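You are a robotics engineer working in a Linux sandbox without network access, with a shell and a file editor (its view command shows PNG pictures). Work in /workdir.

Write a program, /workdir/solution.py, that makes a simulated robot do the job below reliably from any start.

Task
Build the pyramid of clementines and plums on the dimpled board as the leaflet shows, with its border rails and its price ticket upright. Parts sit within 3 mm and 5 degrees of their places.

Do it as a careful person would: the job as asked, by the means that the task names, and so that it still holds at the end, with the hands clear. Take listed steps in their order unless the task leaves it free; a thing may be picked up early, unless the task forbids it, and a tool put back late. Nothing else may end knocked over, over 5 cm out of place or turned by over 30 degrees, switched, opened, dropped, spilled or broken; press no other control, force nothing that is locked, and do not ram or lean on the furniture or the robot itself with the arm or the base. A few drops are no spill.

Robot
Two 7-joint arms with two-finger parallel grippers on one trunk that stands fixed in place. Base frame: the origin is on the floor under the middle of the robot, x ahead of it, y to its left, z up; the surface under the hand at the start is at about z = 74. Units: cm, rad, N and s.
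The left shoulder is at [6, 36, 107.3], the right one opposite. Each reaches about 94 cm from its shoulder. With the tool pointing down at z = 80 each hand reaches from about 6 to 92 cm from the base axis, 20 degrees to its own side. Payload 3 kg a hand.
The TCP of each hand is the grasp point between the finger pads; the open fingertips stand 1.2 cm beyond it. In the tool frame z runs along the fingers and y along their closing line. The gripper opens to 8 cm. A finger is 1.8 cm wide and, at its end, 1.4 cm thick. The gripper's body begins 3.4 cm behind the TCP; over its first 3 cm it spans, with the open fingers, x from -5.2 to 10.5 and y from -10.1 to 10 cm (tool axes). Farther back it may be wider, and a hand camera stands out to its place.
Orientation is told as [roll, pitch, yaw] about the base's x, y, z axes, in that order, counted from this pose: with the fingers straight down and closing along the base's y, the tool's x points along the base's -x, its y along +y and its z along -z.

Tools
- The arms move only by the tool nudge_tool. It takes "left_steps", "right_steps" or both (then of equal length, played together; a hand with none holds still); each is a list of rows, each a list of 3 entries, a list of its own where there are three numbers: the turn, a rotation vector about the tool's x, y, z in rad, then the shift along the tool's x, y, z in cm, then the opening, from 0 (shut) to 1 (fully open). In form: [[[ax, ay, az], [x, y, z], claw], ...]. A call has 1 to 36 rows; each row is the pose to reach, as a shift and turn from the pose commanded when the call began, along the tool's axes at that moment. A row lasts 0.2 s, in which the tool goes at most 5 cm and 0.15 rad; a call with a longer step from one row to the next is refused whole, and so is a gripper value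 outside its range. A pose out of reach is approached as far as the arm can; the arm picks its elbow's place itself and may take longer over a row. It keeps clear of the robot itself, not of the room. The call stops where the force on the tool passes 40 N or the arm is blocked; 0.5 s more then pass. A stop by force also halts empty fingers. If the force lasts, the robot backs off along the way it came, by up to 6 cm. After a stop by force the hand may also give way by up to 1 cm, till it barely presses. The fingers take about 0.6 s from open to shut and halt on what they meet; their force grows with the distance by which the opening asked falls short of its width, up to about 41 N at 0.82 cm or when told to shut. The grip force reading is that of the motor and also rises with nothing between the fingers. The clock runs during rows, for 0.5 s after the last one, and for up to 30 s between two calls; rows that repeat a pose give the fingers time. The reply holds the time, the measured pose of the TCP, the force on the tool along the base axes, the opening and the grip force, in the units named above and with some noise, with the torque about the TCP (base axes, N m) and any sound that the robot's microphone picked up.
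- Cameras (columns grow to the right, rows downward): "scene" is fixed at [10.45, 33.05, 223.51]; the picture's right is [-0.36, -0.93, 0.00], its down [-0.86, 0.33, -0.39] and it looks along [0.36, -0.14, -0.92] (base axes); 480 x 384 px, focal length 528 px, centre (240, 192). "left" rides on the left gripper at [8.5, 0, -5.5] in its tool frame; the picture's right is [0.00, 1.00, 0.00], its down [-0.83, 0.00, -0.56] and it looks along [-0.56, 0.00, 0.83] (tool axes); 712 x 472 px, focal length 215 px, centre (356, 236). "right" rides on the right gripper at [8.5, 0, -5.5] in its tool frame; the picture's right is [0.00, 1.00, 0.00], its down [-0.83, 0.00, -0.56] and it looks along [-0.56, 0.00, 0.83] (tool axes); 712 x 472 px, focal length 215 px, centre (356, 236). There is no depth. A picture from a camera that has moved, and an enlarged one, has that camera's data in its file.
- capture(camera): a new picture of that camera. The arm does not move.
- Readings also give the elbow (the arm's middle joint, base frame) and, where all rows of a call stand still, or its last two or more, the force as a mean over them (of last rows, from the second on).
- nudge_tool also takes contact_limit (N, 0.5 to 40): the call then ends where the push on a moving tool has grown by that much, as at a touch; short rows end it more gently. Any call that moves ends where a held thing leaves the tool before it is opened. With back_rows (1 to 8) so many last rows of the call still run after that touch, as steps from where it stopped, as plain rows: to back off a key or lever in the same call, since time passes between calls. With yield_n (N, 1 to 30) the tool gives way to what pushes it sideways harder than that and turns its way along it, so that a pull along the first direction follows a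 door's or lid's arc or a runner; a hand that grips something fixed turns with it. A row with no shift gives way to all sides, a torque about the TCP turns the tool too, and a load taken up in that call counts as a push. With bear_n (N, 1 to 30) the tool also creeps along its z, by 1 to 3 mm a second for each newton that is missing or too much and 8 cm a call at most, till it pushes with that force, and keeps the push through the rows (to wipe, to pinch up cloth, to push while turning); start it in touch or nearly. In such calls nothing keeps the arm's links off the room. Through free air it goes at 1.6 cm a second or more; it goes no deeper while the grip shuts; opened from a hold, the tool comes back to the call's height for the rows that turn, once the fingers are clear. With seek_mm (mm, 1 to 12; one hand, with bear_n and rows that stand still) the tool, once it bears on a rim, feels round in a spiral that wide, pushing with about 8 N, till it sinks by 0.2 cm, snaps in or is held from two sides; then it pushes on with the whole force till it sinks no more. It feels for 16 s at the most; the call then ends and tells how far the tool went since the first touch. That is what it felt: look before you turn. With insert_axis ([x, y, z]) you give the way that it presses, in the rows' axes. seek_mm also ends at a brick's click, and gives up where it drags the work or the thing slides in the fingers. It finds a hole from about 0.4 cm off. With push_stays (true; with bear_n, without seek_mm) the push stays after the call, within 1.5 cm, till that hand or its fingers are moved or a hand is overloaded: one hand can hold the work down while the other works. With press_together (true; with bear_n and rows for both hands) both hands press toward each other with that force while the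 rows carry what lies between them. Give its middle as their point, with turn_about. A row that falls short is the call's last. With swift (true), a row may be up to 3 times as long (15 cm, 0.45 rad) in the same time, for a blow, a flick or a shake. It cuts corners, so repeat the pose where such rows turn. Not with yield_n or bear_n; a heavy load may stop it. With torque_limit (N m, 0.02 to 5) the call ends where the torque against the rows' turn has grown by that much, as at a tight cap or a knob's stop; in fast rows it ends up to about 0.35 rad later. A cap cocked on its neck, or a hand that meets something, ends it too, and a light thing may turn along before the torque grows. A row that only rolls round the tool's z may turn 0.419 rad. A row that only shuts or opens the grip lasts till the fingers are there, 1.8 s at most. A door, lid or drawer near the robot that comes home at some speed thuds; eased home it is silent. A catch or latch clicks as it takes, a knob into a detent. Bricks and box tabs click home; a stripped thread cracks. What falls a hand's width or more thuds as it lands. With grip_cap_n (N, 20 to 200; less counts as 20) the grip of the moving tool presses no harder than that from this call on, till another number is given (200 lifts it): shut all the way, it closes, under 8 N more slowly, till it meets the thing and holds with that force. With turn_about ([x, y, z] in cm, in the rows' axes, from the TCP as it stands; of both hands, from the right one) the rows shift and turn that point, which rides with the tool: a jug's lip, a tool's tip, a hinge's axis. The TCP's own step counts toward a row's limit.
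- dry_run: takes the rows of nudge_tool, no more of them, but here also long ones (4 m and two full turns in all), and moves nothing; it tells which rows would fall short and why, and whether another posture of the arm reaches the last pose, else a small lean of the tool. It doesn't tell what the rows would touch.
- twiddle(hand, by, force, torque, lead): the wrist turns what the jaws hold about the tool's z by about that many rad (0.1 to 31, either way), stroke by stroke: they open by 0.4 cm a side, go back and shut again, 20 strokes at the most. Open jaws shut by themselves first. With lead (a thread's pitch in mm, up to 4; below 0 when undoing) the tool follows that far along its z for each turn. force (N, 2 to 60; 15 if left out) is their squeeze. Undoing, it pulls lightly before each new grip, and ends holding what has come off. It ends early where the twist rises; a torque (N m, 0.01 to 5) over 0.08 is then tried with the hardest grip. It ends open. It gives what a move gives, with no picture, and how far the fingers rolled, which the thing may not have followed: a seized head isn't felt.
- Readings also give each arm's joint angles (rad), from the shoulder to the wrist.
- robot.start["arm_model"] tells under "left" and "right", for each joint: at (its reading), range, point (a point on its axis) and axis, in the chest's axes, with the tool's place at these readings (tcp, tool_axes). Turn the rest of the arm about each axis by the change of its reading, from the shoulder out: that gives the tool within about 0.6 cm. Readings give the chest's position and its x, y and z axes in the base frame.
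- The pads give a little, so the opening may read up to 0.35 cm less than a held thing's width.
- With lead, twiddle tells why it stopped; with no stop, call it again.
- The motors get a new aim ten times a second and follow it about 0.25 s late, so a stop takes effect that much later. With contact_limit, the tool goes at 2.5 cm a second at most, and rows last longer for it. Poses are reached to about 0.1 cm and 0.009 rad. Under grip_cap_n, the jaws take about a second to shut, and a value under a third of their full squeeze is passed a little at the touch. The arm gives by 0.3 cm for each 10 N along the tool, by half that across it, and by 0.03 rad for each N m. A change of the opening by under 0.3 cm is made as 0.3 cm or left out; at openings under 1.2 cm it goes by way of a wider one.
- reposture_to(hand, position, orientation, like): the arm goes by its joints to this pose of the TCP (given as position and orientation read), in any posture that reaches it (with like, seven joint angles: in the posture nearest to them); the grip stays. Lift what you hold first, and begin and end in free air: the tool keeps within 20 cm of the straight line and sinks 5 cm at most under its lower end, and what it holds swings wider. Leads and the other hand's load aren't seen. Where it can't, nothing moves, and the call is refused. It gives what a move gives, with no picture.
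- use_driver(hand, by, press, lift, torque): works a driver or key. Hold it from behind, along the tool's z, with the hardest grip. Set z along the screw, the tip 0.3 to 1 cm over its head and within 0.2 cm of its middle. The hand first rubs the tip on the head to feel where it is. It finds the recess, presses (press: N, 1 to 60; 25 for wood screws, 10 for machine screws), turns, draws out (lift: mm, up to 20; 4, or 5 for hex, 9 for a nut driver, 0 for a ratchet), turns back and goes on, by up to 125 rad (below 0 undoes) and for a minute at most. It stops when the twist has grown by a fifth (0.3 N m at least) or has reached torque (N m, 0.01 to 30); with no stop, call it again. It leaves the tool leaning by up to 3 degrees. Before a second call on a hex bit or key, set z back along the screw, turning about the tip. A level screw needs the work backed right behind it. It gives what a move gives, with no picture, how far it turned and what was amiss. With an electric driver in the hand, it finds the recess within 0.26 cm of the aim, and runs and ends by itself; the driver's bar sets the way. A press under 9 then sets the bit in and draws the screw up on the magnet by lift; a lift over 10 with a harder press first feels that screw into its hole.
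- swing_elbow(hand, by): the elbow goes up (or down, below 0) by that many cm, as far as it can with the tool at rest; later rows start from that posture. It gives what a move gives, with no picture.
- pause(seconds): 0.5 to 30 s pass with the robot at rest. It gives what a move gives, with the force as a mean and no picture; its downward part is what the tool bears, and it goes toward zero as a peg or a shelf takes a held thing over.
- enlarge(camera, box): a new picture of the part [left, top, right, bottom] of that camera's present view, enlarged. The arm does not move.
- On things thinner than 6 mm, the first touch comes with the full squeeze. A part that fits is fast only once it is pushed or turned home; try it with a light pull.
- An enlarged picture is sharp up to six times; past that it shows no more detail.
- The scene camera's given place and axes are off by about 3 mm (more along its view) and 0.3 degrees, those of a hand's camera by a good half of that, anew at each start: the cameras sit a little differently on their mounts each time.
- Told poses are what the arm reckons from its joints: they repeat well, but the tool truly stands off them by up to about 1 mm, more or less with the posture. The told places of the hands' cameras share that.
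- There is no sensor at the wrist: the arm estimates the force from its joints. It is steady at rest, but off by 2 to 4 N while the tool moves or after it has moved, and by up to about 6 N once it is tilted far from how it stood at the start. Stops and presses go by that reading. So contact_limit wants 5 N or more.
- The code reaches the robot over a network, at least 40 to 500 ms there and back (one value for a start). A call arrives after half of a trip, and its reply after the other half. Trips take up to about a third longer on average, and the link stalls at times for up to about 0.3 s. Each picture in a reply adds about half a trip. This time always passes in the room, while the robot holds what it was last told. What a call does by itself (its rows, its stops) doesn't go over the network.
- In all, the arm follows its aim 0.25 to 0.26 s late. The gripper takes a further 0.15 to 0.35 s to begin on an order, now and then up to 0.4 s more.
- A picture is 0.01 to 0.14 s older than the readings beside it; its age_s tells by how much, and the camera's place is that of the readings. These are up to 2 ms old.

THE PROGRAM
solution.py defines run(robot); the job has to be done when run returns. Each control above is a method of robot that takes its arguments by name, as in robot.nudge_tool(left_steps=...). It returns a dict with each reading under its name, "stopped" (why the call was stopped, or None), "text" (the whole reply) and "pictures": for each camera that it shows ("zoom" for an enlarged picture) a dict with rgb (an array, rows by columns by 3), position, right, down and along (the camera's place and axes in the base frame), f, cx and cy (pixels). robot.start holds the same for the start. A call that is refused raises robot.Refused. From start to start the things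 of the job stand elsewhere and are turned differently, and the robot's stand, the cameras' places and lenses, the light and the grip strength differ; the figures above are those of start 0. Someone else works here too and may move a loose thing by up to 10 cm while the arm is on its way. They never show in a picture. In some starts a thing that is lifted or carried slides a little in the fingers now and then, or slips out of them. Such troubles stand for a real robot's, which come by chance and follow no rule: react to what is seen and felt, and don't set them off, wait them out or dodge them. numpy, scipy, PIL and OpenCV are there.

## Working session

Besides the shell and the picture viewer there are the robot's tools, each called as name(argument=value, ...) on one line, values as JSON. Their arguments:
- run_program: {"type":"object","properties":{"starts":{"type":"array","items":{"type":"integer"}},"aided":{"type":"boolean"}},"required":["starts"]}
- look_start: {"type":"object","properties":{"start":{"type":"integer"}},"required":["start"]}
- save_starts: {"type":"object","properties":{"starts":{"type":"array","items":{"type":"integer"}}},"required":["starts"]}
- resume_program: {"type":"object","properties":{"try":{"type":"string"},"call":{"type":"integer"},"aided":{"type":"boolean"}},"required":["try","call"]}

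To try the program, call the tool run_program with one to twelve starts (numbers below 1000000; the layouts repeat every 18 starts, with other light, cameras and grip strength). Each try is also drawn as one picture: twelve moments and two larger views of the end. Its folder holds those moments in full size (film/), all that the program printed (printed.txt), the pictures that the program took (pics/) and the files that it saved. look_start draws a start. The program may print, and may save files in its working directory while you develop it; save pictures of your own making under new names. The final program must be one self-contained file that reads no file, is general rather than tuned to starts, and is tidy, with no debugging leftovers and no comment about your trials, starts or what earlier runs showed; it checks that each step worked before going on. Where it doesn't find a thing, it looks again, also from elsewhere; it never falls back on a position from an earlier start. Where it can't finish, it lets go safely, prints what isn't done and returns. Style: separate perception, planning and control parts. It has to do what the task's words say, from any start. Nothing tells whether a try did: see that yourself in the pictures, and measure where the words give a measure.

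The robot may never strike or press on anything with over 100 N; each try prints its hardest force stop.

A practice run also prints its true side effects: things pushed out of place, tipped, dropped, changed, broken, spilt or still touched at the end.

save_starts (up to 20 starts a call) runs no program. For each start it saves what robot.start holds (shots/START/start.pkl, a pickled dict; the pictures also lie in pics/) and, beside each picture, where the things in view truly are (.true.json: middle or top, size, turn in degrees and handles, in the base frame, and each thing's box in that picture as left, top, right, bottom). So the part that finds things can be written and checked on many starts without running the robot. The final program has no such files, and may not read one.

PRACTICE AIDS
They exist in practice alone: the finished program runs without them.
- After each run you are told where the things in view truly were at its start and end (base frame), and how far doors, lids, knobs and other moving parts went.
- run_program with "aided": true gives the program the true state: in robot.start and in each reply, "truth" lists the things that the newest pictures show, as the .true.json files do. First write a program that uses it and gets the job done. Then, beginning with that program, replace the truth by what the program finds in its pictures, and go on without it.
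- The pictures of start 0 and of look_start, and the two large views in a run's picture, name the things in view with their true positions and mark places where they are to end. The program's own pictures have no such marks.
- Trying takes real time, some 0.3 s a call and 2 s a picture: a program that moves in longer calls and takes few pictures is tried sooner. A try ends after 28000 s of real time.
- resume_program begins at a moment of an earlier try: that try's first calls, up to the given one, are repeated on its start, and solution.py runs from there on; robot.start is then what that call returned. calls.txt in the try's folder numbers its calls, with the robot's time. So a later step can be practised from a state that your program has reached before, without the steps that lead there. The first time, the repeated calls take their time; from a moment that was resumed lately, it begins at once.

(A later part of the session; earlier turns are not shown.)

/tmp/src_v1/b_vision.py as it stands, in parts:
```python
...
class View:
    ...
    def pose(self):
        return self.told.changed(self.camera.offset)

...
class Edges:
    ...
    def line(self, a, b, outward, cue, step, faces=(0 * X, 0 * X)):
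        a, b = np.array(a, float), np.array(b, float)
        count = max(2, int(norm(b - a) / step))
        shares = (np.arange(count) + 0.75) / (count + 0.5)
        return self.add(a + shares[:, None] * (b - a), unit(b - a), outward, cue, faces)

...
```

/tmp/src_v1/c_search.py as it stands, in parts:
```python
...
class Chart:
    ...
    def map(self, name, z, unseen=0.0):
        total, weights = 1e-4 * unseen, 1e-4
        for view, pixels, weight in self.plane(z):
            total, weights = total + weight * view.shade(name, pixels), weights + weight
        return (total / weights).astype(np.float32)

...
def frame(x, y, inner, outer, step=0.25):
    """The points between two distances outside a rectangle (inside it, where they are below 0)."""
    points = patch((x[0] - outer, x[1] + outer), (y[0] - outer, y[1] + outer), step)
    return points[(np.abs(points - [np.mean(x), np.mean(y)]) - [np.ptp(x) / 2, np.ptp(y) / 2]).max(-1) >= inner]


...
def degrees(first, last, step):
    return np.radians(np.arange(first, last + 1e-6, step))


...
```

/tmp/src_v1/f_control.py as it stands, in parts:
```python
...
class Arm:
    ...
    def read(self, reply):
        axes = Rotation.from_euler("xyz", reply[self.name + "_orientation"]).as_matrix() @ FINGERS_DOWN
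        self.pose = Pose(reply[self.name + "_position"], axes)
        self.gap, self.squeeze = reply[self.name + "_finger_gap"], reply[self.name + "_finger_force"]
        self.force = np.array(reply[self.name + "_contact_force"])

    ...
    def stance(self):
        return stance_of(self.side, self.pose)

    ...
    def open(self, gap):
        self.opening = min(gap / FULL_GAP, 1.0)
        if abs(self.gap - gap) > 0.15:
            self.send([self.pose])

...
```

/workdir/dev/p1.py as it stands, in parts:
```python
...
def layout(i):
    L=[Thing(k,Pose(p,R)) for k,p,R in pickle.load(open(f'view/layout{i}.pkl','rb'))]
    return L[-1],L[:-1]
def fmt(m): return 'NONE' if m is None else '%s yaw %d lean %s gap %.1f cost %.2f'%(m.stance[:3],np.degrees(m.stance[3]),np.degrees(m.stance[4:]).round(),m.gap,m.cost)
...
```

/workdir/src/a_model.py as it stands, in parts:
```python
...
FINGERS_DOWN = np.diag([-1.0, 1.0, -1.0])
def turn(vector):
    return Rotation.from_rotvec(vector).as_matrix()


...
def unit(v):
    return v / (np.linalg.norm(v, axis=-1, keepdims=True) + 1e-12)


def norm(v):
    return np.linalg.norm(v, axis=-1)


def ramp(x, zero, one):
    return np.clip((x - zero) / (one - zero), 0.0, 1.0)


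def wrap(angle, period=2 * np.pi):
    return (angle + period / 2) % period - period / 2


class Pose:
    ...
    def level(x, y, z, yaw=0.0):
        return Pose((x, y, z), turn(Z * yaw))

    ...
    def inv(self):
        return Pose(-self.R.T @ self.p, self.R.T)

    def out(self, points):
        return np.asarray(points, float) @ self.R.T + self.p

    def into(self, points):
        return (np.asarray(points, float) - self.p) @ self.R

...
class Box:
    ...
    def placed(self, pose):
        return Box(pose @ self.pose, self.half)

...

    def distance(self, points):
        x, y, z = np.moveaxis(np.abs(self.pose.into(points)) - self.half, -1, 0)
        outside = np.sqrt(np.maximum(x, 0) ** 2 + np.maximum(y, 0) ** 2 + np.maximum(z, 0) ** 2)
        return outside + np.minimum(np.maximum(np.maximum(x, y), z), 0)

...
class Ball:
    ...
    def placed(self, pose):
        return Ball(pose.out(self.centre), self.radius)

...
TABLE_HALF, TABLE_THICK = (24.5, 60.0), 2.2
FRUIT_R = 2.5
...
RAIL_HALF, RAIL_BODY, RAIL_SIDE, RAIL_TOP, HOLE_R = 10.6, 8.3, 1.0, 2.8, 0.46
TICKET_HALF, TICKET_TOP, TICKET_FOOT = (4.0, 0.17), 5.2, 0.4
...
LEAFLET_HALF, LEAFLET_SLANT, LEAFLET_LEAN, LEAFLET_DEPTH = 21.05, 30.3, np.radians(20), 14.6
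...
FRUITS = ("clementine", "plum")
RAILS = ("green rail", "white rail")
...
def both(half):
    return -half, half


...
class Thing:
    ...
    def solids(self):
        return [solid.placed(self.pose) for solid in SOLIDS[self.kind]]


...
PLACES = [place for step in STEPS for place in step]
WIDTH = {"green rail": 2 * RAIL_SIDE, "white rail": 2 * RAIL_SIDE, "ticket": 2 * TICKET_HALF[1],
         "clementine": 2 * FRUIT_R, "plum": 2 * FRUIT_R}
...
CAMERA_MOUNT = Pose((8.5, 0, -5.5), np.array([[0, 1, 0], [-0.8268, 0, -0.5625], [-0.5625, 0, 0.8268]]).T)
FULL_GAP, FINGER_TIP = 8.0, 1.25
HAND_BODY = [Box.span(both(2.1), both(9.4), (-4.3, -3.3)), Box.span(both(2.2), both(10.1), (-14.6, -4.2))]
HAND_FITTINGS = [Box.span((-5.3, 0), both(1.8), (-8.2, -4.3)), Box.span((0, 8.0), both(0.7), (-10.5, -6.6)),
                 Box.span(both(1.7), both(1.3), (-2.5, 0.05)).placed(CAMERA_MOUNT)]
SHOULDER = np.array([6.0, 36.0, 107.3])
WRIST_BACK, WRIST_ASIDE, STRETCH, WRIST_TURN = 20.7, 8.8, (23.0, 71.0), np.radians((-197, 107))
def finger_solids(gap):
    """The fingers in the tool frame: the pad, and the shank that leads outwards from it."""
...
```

View /workdir/view/a.png

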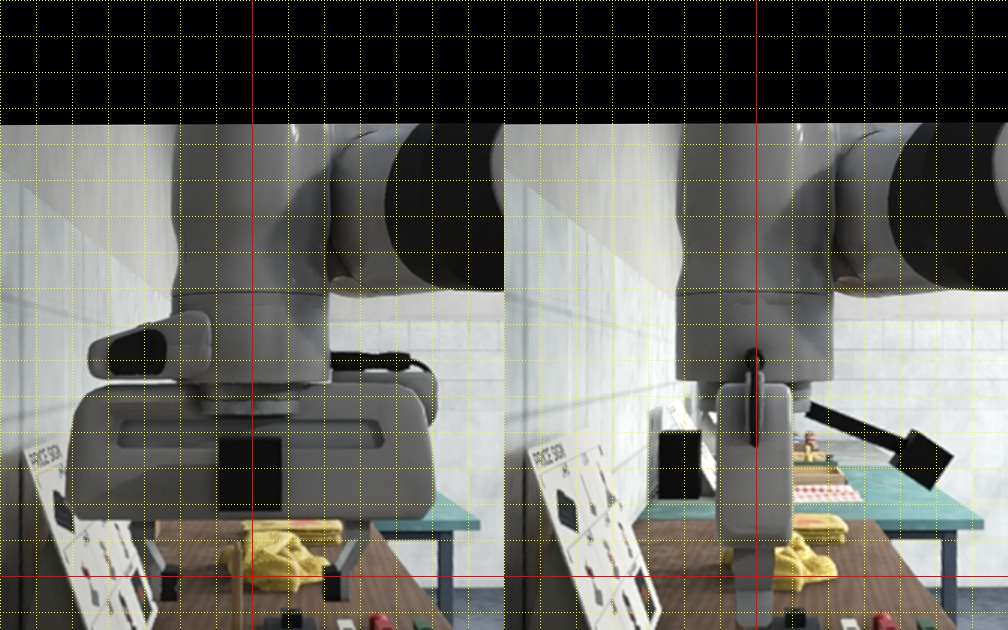

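```bash
cd /workdir && python3 - <<'EOF'
p='src/a_model.py'; s=open(p).read()
s=s.replace('''HAND_BODY = [Box.span(both(2.1), both(9.4), (-4.3, -3.3)), Box.span(both(2.2), both(10.1), (-14.6, -4.2))]
HAND_FITTINGS = [Box.span((-5.3, 0), both(1.8), (-8.2, -4.3)), Box.span((0, 8.0), both(0.7), (-10.5, -6.6)),
                 Box.span(both(1.7), both(1.3), (-2.5, 0.05)).placed(CAMERA_MOUNT)]''','''HAND_BODY = [Box.span(both(2.1), both(9.4), (-4.3, -3.3)), Box.span(both(2.2), both(10.1), (-11.0, -4.2))]
HAND_FITTINGS = [Box.span(both(1.6), both(9.3), (-13.6, -11.0)), Box.span((-5.3, 0), both(1.8), (-8.2, -4.3)),
                 Box.span((0, 8.0), both(0.7), (-10.0, -6.6)),
                 Box.span(both(1.7), both(1.3), (-2.5, 0.05)).placed(CAMERA_MOUNT)]''')
open(p,'w').write(s)
EOF
cat > src/e_plan.py <<'EOF'


# ======================================================================================================
# Planning: stances of the hand, the room around the arm, and routes
# ======================================================================================================
# A stance is (x, y, z, yaw, lean x, lean y): fingers down, turned by yaw, then pointing towards the lean.
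# A side is 1 for the left arm and -1 for the right one.

def stance_axes(stances):
    stances = np.asarray(stances, float)
    return turn(stances[..., 5:6] * X - stances[..., 4:5] * Y) @ turn(stances[..., 3:4] * Z) @ FINGERS_DOWN


def stance_pose(stance):
    return Pose(stance[:3], stance_axes(stance))


def bearing(side, points):
    return np.arctan2(points[..., 1] - side * SHOULDER[1], points[..., 0] - SHOULDER[0])


def stance_of(side, pose):
    """The stance of a tool pose, with the yaw as the wrist gets there."""
    lean = unit(pose.R[:2, 2]) * np.arccos(np.clip(-pose.R[2, 2], -1, 1))
    yaw = Pose(pose.p, turn([-lean[1], lean[0], 0]) @ pose.R @ FINGERS_DOWN).yaw
    middle = bearing(side, pose.p) + side * WRIST_TURN.mean()
    return np.array([*pose.p, middle + wrap(yaw - middle), *lean])


def moved(stances, shift):
    return stances + np.concatenate(np.broadcast_arrays(shift, np.zeros(3)), -1)


def drawn_back(stances, distance):
    return moved(stances, -distance * stance_axes(stances)[..., 2])


def between(a, b, step, turn_step):
    """Stances from just after a up to b."""
    count = int(max(norm(b[:3] - a[:3]) / step, norm(b[3:] - a[3:]) / turn_step)) + 1
    return a + np.outer(np.arange(1, count + 1) / count, b - a)


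def arm_balls(side, stances):
    """The wrist's middle, and the centres and radii of balls that cover the wrist and the forearm."""
    tcp, along = stances[:, :3], stance_axes(stances)[:, :, 2]
    ahead = unit((tcp - WRIST_BACK * along - SHOULDER * [1, side, 1]) * [1, 1, 0])
    forearm = unit(ahead - 0.5 * Z)
    across = unit(forearm - along * (forearm * along).sum(-1, keepdims=True))
    wrist, inwards = tcp - WRIST_BACK * along - WRIST_ASIDE * across, side * np.cross(along, across)
    balls = [(tcp - back * along, 4.6) for back in (12.5, 15, 17.5, 20, 23, 26)]
    balls += [(wrist + 4.4 * across, 5.0), (wrist, 5.6), (wrist + 4 * inwards, 5.6), (wrist + 8 * inwards, 5.4),
              (wrist + 7 * inwards - 7 * forearm, 5.0), (wrist - 16 * forearm, 7.0)]
    return wrist, np.stack([centre for centre, _ in balls], 1), np.array([radius for _, radius in balls])


def ease(side, stances):
    """1 or more where the arm is at ease, falling to 0 at the end of its reach."""
    stretch = norm(arm_balls(side, stances)[0] - SHOULDER * [1, side, 1])
    twist = side * (stances[:, 3] - bearing(side, stances))
    return np.min([(stretch - STRETCH[0]) / 3, (STRETCH[1] - stretch) / 2,
                   (twist - WRIST_TURN[0]) / 0.3, (WRIST_TURN[1] - twist) / 0.3], axis=0)


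def strain(side, stances):
    spare = ease(side, stances)
    return np.where(spare < 0, np.inf, ramp(spare, 1, 0))


def crowding_of(share):
    """0 with a full share of the berth, growing as it shrinks, and fast once a touch is likely."""
    return 5 * np.maximum(1 - share, 0) ** 2 + 60 * np.maximum(0.15 - share, 0)


class Space:
    """What the arm has to keep clear of, each solid with the berth that it should be given."""

    FAR = 4.0

    def __init__(self, table, things):
        depth, width = TABLE_HALF
        room = [(Box.span(both(99), both(99), (-9, 0)), 1.4), (Box.span((depth, 99), both(99), (0, 99)), 1.4)]
        for side in (-1, 1):
            room += [(Box.span((-depth - 15, depth), (side * (width + 2), side * 99), (0, 12)), 1.6),
                     (Box.span((depth - 16, depth), (side * (width + 1), side * 99), (0, 30)), 1.6)]
        self.obstacles = [(solid.placed(table.pose), berth) for solid, berth in room]
        for thing in things:
            berth = 1.6 if thing.kind == "leaflet" else 0.5 if thing.place or thing.kind == "board" else 0.9
            self.obstacles += [(solid, berth) for solid in thing.solids]
        self.table, self.things = table, things
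        self.leaflet = next(thing for thing in things if thing.kind == "leaflet")

    def gaps(self, side, stances, gap, load=(), obstacles=None):
        """The distance, for each stance and each obstacle, of the arm and of the solids in its hand."""
        boxes = finger_solids(gap) + HAND_BODY + HAND_FITTINGS + [part for part in load if isinstance(part, Box)]
        parts = boxes + [part for part in load if isinstance(part, Ball)]
        wire = np.concatenate([box.wire(0.7) for box in boxes])
        tcp, axes = stances[:, :3], stance_axes(stances)
        _, centres, radii = arm_balls(side, stances)
        middle = tcp - 5 * axes[:, :, 2]
        span = norm(wire + 5 * Z).max() + self.FAR
        gaps = []
        for solid, _ in obstacles or self.obstacles:
            least = np.minimum((solid.distance(centres) - radii).min(1), self.FAR)
            near = solid.distance(middle) < span
            if near.any():
                probes, radius = solid.probes()
                probes = (probes - tcp[near, None]) @ axes[near]
                found = [part.distance(probes).min(1) - radius for part in parts]
                if isinstance(solid, Box):
                    turned = axes[near].transpose(0, 2, 1)
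                    found.append(solid.distance(tcp[near, None] + wire @ turned).min(1))
                    found += [solid.distance(tcp[near] + ball.centre @ turned) - ball.radius for ball in parts[len(boxes):]]
                least[near] = np.minimum(least[near], np.min(found, axis=0))
            gaps.append(least)
        return np.stack(gaps, 1)

    def crowding(self, side, stances, gap, load=()):
        return crowding_of((self.gaps(side, stances, gap, load) / [berth for _, berth in self.obstacles]).min(1))

    def near_wall(self, side, a, b, gap, load=()):
        return self.gaps(side, between(a, b, 1.5, 0.1), gap, load, self.obstacles[1:2]).min() < 2.0

    def route(self, side, start, goal, gap, load=()):
        """Stances that lead to the goal over the things on the table, or None."""
        goods = Box.span(both(99), both(99), (0, 5.7)).placed(self.table.pose)
        obstacles = self.obstacles + [(goods, 0.3)]
        berths = 1.0 + np.array([berth for _, berth in obstacles])
        ends = np.array([start, goal])
        end_gaps = self.gaps(side, ends, gap, load, obstacles)
        nodes = np.concatenate([ends, self.detours(start), self.detours(goal)])
        nodes = nodes[np.isfinite(strain(side, nodes)) | (np.arange(len(nodes)) < 2)]
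        costs = norm((nodes[:, None] - nodes) * [1, 1, 1.3, 8, 15, 15]) + 0.5

        def shortfall(stances):
            gaps = self.gaps(side, stances, gap, load, obstacles)
            slack = 0.12 * norm(stances[:, None, :3] - ends[:, :3])[..., None] - 0.1
            needed = np.minimum(berths, (end_gaps + slack).min(1))
            return np.where((gaps < np.minimum(needed, 0.3 * berths)).any(1), np.inf, np.maximum(needed - gaps, 0).max(1))

        blocked = 2 + np.flatnonzero(np.isinf(shortfall(nodes[2:])))
        costs[blocked] = costs[:, blocked] = np.inf
        checked = set()
        while True:
            total, before = dijkstra(costs, indices=1, return_predecessors=True)
            if not np.isfinite(total[0]):
                return None
            chain = [0]
            while chain[-1] != 1:
                chain.append(before[chain[-1]])
            legs = [leg for leg in zip(chain, chain[1:]) if leg not in checked]
            if not legs:
                return nodes[chain[1:]]
            for a, b in legs:
                stances = between(nodes[a], nodes[b], 1.2, 0.1)
                beyond = np.isinf(strain(side, stances[3:])).any()
                costs[a, b] = costs[b, a] = np.inf if beyond else costs[a, b] + 40 * shortfall(stances).max()
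                checked |= {(a, b), (b, a)}

    def detours(self, stance):
        """Stances above, beside and short of a stance, which lead round the leaflet and over the pyramid."""
        x, y, _ = self.leaflet.pose.into(stance[:3])
        aside = (0, 4 * np.sign(y), 9 * np.sign(y)) if x > -14 and abs(y) > LEAFLET_HALF - 5 else (0,)
        shifts = [self.leaflet.pose.R @ (back, out, 0) for back in {0, min(-14 - x, 0)} for out in aside]
        nodes = [moved(stance, shift + Z * rise) for shift in shifts for rise in (0, 3.5, 7, 12)]
        return np.array([node for node in nodes if (node != stance).any()] + [drawn_back(stance, 6)])

    def way_out(self, point):
        """The step by which a hand above a point gets out into the open."""
        x, y, _ = self.leaflet.pose.into(point)
        return self.leaflet.pose.R @ (-1.0, 5.0 * np.sign(y), 1.0) if x > -3 else self.leaflet.pose.R @ (-2.0, 0, 3.0)


# ======================================================================================================
# Planning: how to take a part and how to put it down
# ======================================================================================================

HALF_TURN = Pose.level(0, 0, 0, np.pi)
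FRUIT_DEPTH = 0.5
APPROACH = 4.5
HOPELESS = 16.0
LONGEST_PULL = 4.2


class Move:
    """A stance at which the fingers open to gap or shut from it; hold is the part's pose in the tool frame.
    The way leads there; from its last stance, the gate, the hand looks at its work."""

    def __init__(self, stance, way, gap, hold, cost):
        self.stance, self.way, self.gate, self.gap, self.hold, self.cost = stance, way, way[-1], gap, hold, cost


def best_stance(space, side, stances, costs, gap, bound=np.inf):
    """The index and cost of the best stance under the bound, with the room on the way in and out counted in."""
    stations = [(stances, 1.0), (drawn_back(stances, APPROACH), 0.4), (moved(stances, Z * APPROACH), 0.3),
                (drawn_back(stances, APPROACH / 2), 0.2)]
    costs = costs + np.max([strain(side, station) for station, _ in stations], axis=0)
    best, order = None, np.argsort(costs)
    for first in range(0, len(order), 32):
        batch = order[first:first + 32]
        for station, weight in stations:
            batch = batch[costs[batch] < bound]
            if len(batch):
                costs[batch] += weight * space.crowding(side, station[batch], gap)
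        if len(batch) and costs[batch].min() < bound:
            best = batch[np.argmin(costs[batch])]
            bound = costs[best]
    return best, bound


def turning_cost(stances, now):
    change = norm(stances[:, 3:] - now[3:])
    return 0.12 * change + 0.2 * (change > 0.06)


def attitudes(first_yaw, leans, ways):
    """Rows of (yaw, lean x, lean y) all round."""
    leans = [(0, 0)] + [lean * np.array([np.cos(way), np.sin(way)]) for lean in np.radians(leans)
                        for way in first_yaw + np.arange(ways) * 2 * np.pi / ways]
    return np.array([[yaw, *lean] for yaw in wrap(first_yaw, np.pi / 12) + degrees(-270, 270, 15) for lean in leans])


def round_stances(centre, rows, inside):
    """Stances of these attitudes that bring the point inside, of the tool frame, to the centre."""
    stances = np.column_stack([np.tile(centre, (len(rows), 1)), rows])
    return moved(stances, -(stance_axes(stances) @ np.asarray(inside)[..., None])[..., 0])


def plan_fruit_take(space, side, fruit, now, last=None):
    """Takes the best of a grid of attitudes.  In a tight corner, the best of several parts of the grid are
    reshaped for more room.  last is an earlier plan to start from."""
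    middle = Z * FRUIT_DEPTH

    def best_of(rows, gap, price, bound):
        stances = round_stances(fruit.pose.p, rows, middle)
        costs = price + 2 * norm(rows[:, 1:]) + turning_cost(stances, now)
        best, cost = best_stance(space, side, stances, costs, gap, bound)
        return None if best is None else Move(stances[best], [drawn_back(stances[best], APPROACH)], gap, Pose(middle), cost)

    if last:
        move = best_of(last.stance[None, 3:], last.gap, 0, 2.0) if len(last.way) == 1 else thread_in(space, side, fruit, last)
        if move and move.cost < max(last.cost + 2, 2.0):
            return move
    grid = attitudes(0.0, (12, 24, 35), 8)
    move = best_of(grid, 7.2, 0, 1.5) or best_of(grid, 5.9, 0.6, 1.8)
    if move:
        return move
    sector = np.floor(grid[:, 0] / np.radians(45))
    seeds = filter(None, (best_of(grid[sector == k], 7.2, 0, 200) for k in np.unique(sector)))
    for seed in sorted(seeds, key=lambda seed: seed.cost)[:5]:
        option = thread_in(space, side, fruit, seed)
        if option.cost < (move.cost if move else HOPELESS):
            move = option
        if move and move.cost < 3.0:
            break
    return move


def thread_in(space, side, fruit, seed):
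    """Reshapes a way to a fruit for the most room.  The unknowns are the hand's attitude, the fruit's place between
    the fingers, and how far the gate lies off the straight way back."""
    gap, way_out = FULL_GAP - 0.1, space.way_out(fruit.pose.p)
    obstacles = space.obstacles + [(fruit.solids[0], 0.6)]
    berths = np.array([berth for _, berth in obstacles])
    usual, scales = np.array([0, 0, 0, 0, 0, FRUIT_DEPTH] + [0] * 6), np.array([9, .5, .5, .4, 2, .6, 5, 5, 4, .7, .5, .5])
    low = np.array([-9, -1.1, -1.1, -0.3, -1.1, 0.1, -4, -4, -2, -1, -1, -1])
    high = np.array([9, 1.1, 1.1, 0.3, 1.1, 0.7, 4, 4, 2, 1, 1, 1])

    def stations(rows):
        grips = round_stances(fruit.pose.p, rows[:, :3], rows[:, 3:6])
        gates = drawn_back(grips, APPROACH) + rows[:, 6:]
        return np.stack([grips + share * (gates - grips) for share in np.linspace(0, 1, 5)]
                        + [moved(gates, share * way_out) for share in (0.3, 0.6, 1.0)], 1)

    def shares(rows):
        """The share of each berth that is kept at each station, by the arm and by the fruit on its way out."""
        stances = stations(rows).reshape(-1, 6)
        kept = space.gaps(side, stances, gap, obstacles=obstacles) / berths
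        centres = stances[:, :3] + stance_axes(stances)[:, :, 2] * FRUIT_DEPTH
        carried = [(solid.distance(centres) - FRUIT_R + 0.5) / 0.9 for solid, _ in space.obstacles[1:]]
        return np.column_stack([kept, np.min(carried, axis=0), 0.3 + ease(side, stances)]).reshape(len(rows), -1)

    def misfit(rows):
        return np.column_stack([np.maximum(1 - shares(rows), 0) ** 2, 0.25 * (rows - usual) / scales])

    def slopes(row):
        values = misfit(row + np.vstack([np.zeros(12), np.diag(scales * 2e-3)]))
        return (values[1:] - values[0]).T / (scales * 2e-3)

    row = np.array([*seed.stance[3:], *seed.hold.p, *(seed.gate - drawn_back(seed.stance, APPROACH))])
    row = least_squares(lambda r: misfit(r[None])[0], np.clip(row, low + 1e-3, high - 1e-3), slopes, (low, high),
                        x_scale=np.minimum(scales, 1), ftol=3e-3, max_nfev=30).x
    way = stations(row[None])[0]
    cost = 1.0 + 2 * norm(row[1:3]) + crowding_of(shares(row[None]).min()) + strain(side, way).max()
    return Move(way[0], [way[-1], way[4]], gap, Pose(row[3:6]), cost)


def plank_holds(kind):
    """Ways to hold a rail or the ticket, the best first: shifted along it, and pitched about the closing line."""
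    if kind == "ticket":
        height, shifts, pitches = TICKET_TOP - 0.1, (0, -1.5, 1.5, -2.7, 2.7), (0, -15, 15, -28, 28)
    else:
        height, shifts, pitches = RAIL_TOP - 0.35, (-1.8, -3.5, 0, 2.5, -5.5), (0, -12, 12, -24, 24)
    holds = [(Pose((-shift, 0, height), turn(Y * np.radians(pitch)) @ FINGERS_DOWN).inv(), 0.3 * k + abs(pitch) / 12)
             for k, shift in enumerate(shifts) for pitch in pitches]
    return sorted(holds, key=lambda option: option[1])


def plank_stances(side, pose, hold):
    return np.array([stance_of(side, end @ hold.inv()) for end in (pose, pose @ HALF_TURN)])


def plan_plank_take(space, side, plank, target, now):
    """A rail or the ticket has to be taken in such a way that it can then be put at the target."""
    move, width = None, WIDTH[plank.kind]
    for hold, price in plank_holds(plank.kind):
        put = price < (move.cost if move else HOPELESS) and plan_put(space, side, plank.kind, hold, target, now)
        stances = plank_stances(side, plank.pose, hold)
        for spare, extra in ((2.0, 0), (1.2, 0.2), (0.7, 0.6)) if put else ():
            costs = price + extra + put.cost + turning_cost(stances, now)
            best, cost = best_stance(space, side, stances, costs, width + spare, move.cost if move else 2 * HOPELESS)
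            if best is not None and cost - put.cost < HOPELESS:
                move = Move(stances[best], [moved(stances[best], Z * APPROACH)], width + spare, hold, cost)
    return move


def plan_take(space, side, thing, target, now, last=None):
    """The space is that without the thing."""
    if thing.kind in FRUITS:
        return plan_fruit_take(space, side, thing, now, last)
    return plan_plank_take(space, side, thing, target, now)


def plan_put(space, side, kind, hold, target, now):
    """How to put down a part that is held so.  Where the fingers have no room, a fruit is let go a little higher."""
    gap = max(WIDTH[kind] + 0.8, 1.4)
    if kind in FRUITS:
        stances = round_stances(target.p, attitudes(target.yaw, (16,), 8), hold.p)
        drops = np.repeat((0.1, 0.4, 0.7, 1.0, 1.4, 1.9, 2.4), len(stances))
        stances = moved(np.tile(stances, (7, 1)), np.outer(drops, Z))
        costs = drops + 1.5 * norm(stances[:, 4:])
    else:
        stances, costs = plank_stances(side, target, hold), 0
    best, cost = best_stance(space, side, stances, costs + turning_cost(stances, now), gap, HOPELESS)
    return None if best is None else Move(stances[best], [moved(stances[best], Z * APPROACH)], gap, hold, cost)


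def plan_pull(table, leaflet, board, places, limit):
    """The shift of the board away from the leaflet that gives the hand room at those of the places that need it."""
    space, away = Space(table, [leaflet]), -leaflet.pose.R[:, 0]
    pulls = np.arange(0, max(limit, 0) + 0.01, 0.1)
    costs = 0.1 * pulls + 0.5 * (pulls > 0)
    for place in (place for place in places if place.kind not in FRUITS):
        options = [space.crowding(side, moved(stance, np.outer(pulls, away)), WIDTH[place.kind] + 0.8)
                   for side in (1, -1) for stance in plank_stances(side, board.pose @ place.pose, plank_holds(place.kind)[0][0])]
        costs += np.min(options, axis=0)
    return away * pulls[np.argmin(costs)]
EOF
python3 - <<'EOF'
p='/workdir/src/a_model.py'; s=open(p).read()
s=s.replace('''    def distance(self, points):
        x, y, z = np.moveaxis''','''    def probes(self):
        """Points, and a radius, that stand for the solid where it pokes into another: a sheet's edges, else corners."""
        return self.wire(2.0 if self.half.min() < 0.3 else 999), 0

    def distance(self, points):
        x, y, z = np.moveaxis''')
s=s.replace('''    def distance(self, points):
        return norm(points - self.centre)''','''    def probes(self):
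        return self.centre[None], self.radius

    def distance(self, points):
        return norm(points - self.centre)''')
open(p,'w').write(s)
EOF
cat > dev/p3.py <<'EOF'
import sys; sys.path.insert(0,'dev')
from p1 import *
for i in map(int,sys.argv[1:]):
    table,O=layout(i); L=O[0]
    print('== ',i,'pull',plan_pull(table,L,O[1],PLACES,LONGEST_PULL))
    fs=sorted([o for o in O if o.kind in FRUITS and L.pose.into(o.pose.p)[0]>-6],key=lambda o:(o.kind,-abs(L.pose.into(o.pose.p)[1])))
    O=[o for o in O if o.kind not in RAILS and (o.kind not in FRUITS or o in fs)]
    for f in fs:
        side=1 if f.pose.p[1]>L.pose.p[1] else -1
        rest=np.array([38,30*side,105,0,0,0.]); t0=time.time()
        sp=Space(table,[o for o in O if o is not f]); m=plan_take(sp,side,f,None,rest); t1=time.time()
        if m is None: print(f.kind,L.pose.into(f.pose.p),'NONE'); continue
        if len(m.way)>1:
            path=np.concatenate([between(a,b,.3,.02) for a,b in zip(m.way,m.way[1:]+[m.stance])])
            g=Space(table,O).gaps(side,path,m.gap).min(0)
            r1=Space(table,O).route(side,rest,m.way[0],m.gap); r2=sp.route(side,m.way[0],rest,4.7,[Ball(Z*.5,2.5)])
            print(f.kind[:5],L.pose.into(f.pose.p)[:2],fmt(m)[18:],'hold',m.hold.p,'gate',m.gate[:3]-m.stance[:3],np.degrees(m.gate[3:]-m.stance[3:]).round(),'tab %.2f wall %.2f leaf %.2f rest %.2f'%(g[0],g[1],g[6],g[8:].min()),[None if r is None else len(r) for r in (r1,r2)],'t %.1f %.1f'%(t1-t0,time.time()-t1))
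        O.remove(f)
EOF
time python3 dev/p3.py 0 1 2 3 4 5 6 7 8
```

```text
==  0 pull [-2.3 -0.  -0. ]
cleme [10.  26.9] aw 23 lean [12. -5.] gap 7.9 cost 3.29 hold [-0.3 -1.   0.7] gate [-1.4  1.2  4.6] [  9.  -0. -23.] tab 0.75 wall 1.00 leaf 1.00 rest 0.40 [1, 1] t 1.9 0.0
plum [  6.7 -27.4] ] yaw 48 lean [15. 15.] gap 7.9 cost 1.96 hold [-0.  -0.5  0.6] gate [-1.1 -1.1  4.2] [ 0. -0.  0.] tab 1.24 wall 1.11 leaf 1.26 rest 0.90 [1, 1] t 0.5 0.0
==  1 pull [-0.  0. -0.]
plum [ 10.1 -36.9] ] yaw 3 lean [23.  2.] gap 7.9 cost 2.53 hold [-0.   0.   0.5] gate [-1.8 -0.2  4.1] [0. 0. 0.] tab 1.20 wall 2.86 leaf 4.00 rest 1.30 [1, 1] t 0.2 0.0
==  2 pull [-3.3  0.  -0. ]
cleme [10. 37.] aw 0 lean [12. -0.] gap 7.9 cost 2.14 hold [-0.  -0.   0.5] gate [-0.9  0.   4.4] [-0.  0. -0.] tab 1.59 wall 0.87 leaf 4.00 rest 1.05 [1, 1] t 0.4 0.0
==  3 pull [-1.9 -0.  -0. ]
cleme [ 7.8 35.3] aw -29 lean [10. -3.] gap 7.9 cost 1.93 hold [-0.   0.1  0.5] gate [-0.8  0.2  4.4] [-0. -0. -0.] tab 1.20 wall 1.30 leaf 4.00 rest 0.84 [1, 1] t 0.4 0.0
==  4 pull [-1.9 -0.  -0. ]
cleme [ 9.3 31.1] aw -10 lean [14. -6.] gap 7.9 cost 2.15 hold [-0.  -0.1  0.5] gate [-0.8  0.6  4.3] [ 0. -2. -1.] tab 1.22 wall 1.52 leaf 1.38 rest 1.15 [1, 1] t 0.4 0.0
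plum [  8.4 -27.3] ] yaw -32 lean [12.  1.] gap 7.9 cost 3.56 hold [0.  0.7 0.7] gate [-1.2 -0.9  3.5] [-4. -4. 15.] tab 0.66 wall 0.89 leaf 0.92 rest 0.66 [1, 1] t 1.2 0.0
==  5 pull [-4.2  0.  -0. ]
cleme [ 8.7 37.1] aw -15 lean [33. -5.] gap 7.9 cost 3.22 hold [-0.1  0.3  0.7] gate [-2.4  0.4  3.8] [ 0. -0. -0.] tab 1.19 wall 4.00 leaf 4.00 rest 0.80 [1, 1] t 1.5 0.0
plum [  7.3 -45.7] ] yaw -11 lean [32. -7.] gap 7.9 cost 3.04 hold [-0.  -0.   0.6] gate [-2.4  1.   3.8] [ 0. -0. -2.] tab 1.30 wall 4.00 leaf 4.00 rest 1.33 [1, 1] t 0.9 0.0
plum [  7.4 -27.5] ] yaw 44 lean [28. 22.] gap 7.9 cost 3.86 hold [0.  0.  0.6] gate [-1.4 -1.4  3.5] [-1. -2.  0.] tab 0.86 wall 1.79 leaf 1.11 rest 0.73 [1, 1] t 1.9 0.0
==  6 pull [-1.4  0.   0. ]
cleme [ 6.5 27.4] aw 23 lean [-3. -4.] gap 7.9 cost 1.33 hold [ 0.  -0.1  0.5] gate [0.1 0.8 4.2] [ 0. -1. -2.] tab 1.44 wall 1.19 leaf 1.32 rest 0.91 [2, 2] t 0.7 0.1
plum [  5.2 -26.4] ] yaw -41 lean [0. 5.] gap 7.9 cost 1.44 hold [-0.   0.1  0.6] gate [-0.1 -0.6  4.4] [-1. -0.  4.] tab 1.07 wall 1.19 leaf 1.31 rest 1.31 [1, 1] t 0.5 0.0
==  7 pull [-2.1  0.  -0. ]
cleme [ 9.9 29.8] aw 19 lean [13.  2.] gap 7.9 cost 1.82 hold [-0.1 -0.3  0.6] gate [-1.1  0.9  4.1] [ 2. -6. -9.] tab 1.03 wall 1.03 leaf 1.32 rest 0.95 [1, 1] t 0.5 0.0
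==  8 pull [-1.2  0.  -0. ]
real	0m13.275s
user	0m12.041s
sys	0m1.292s
```

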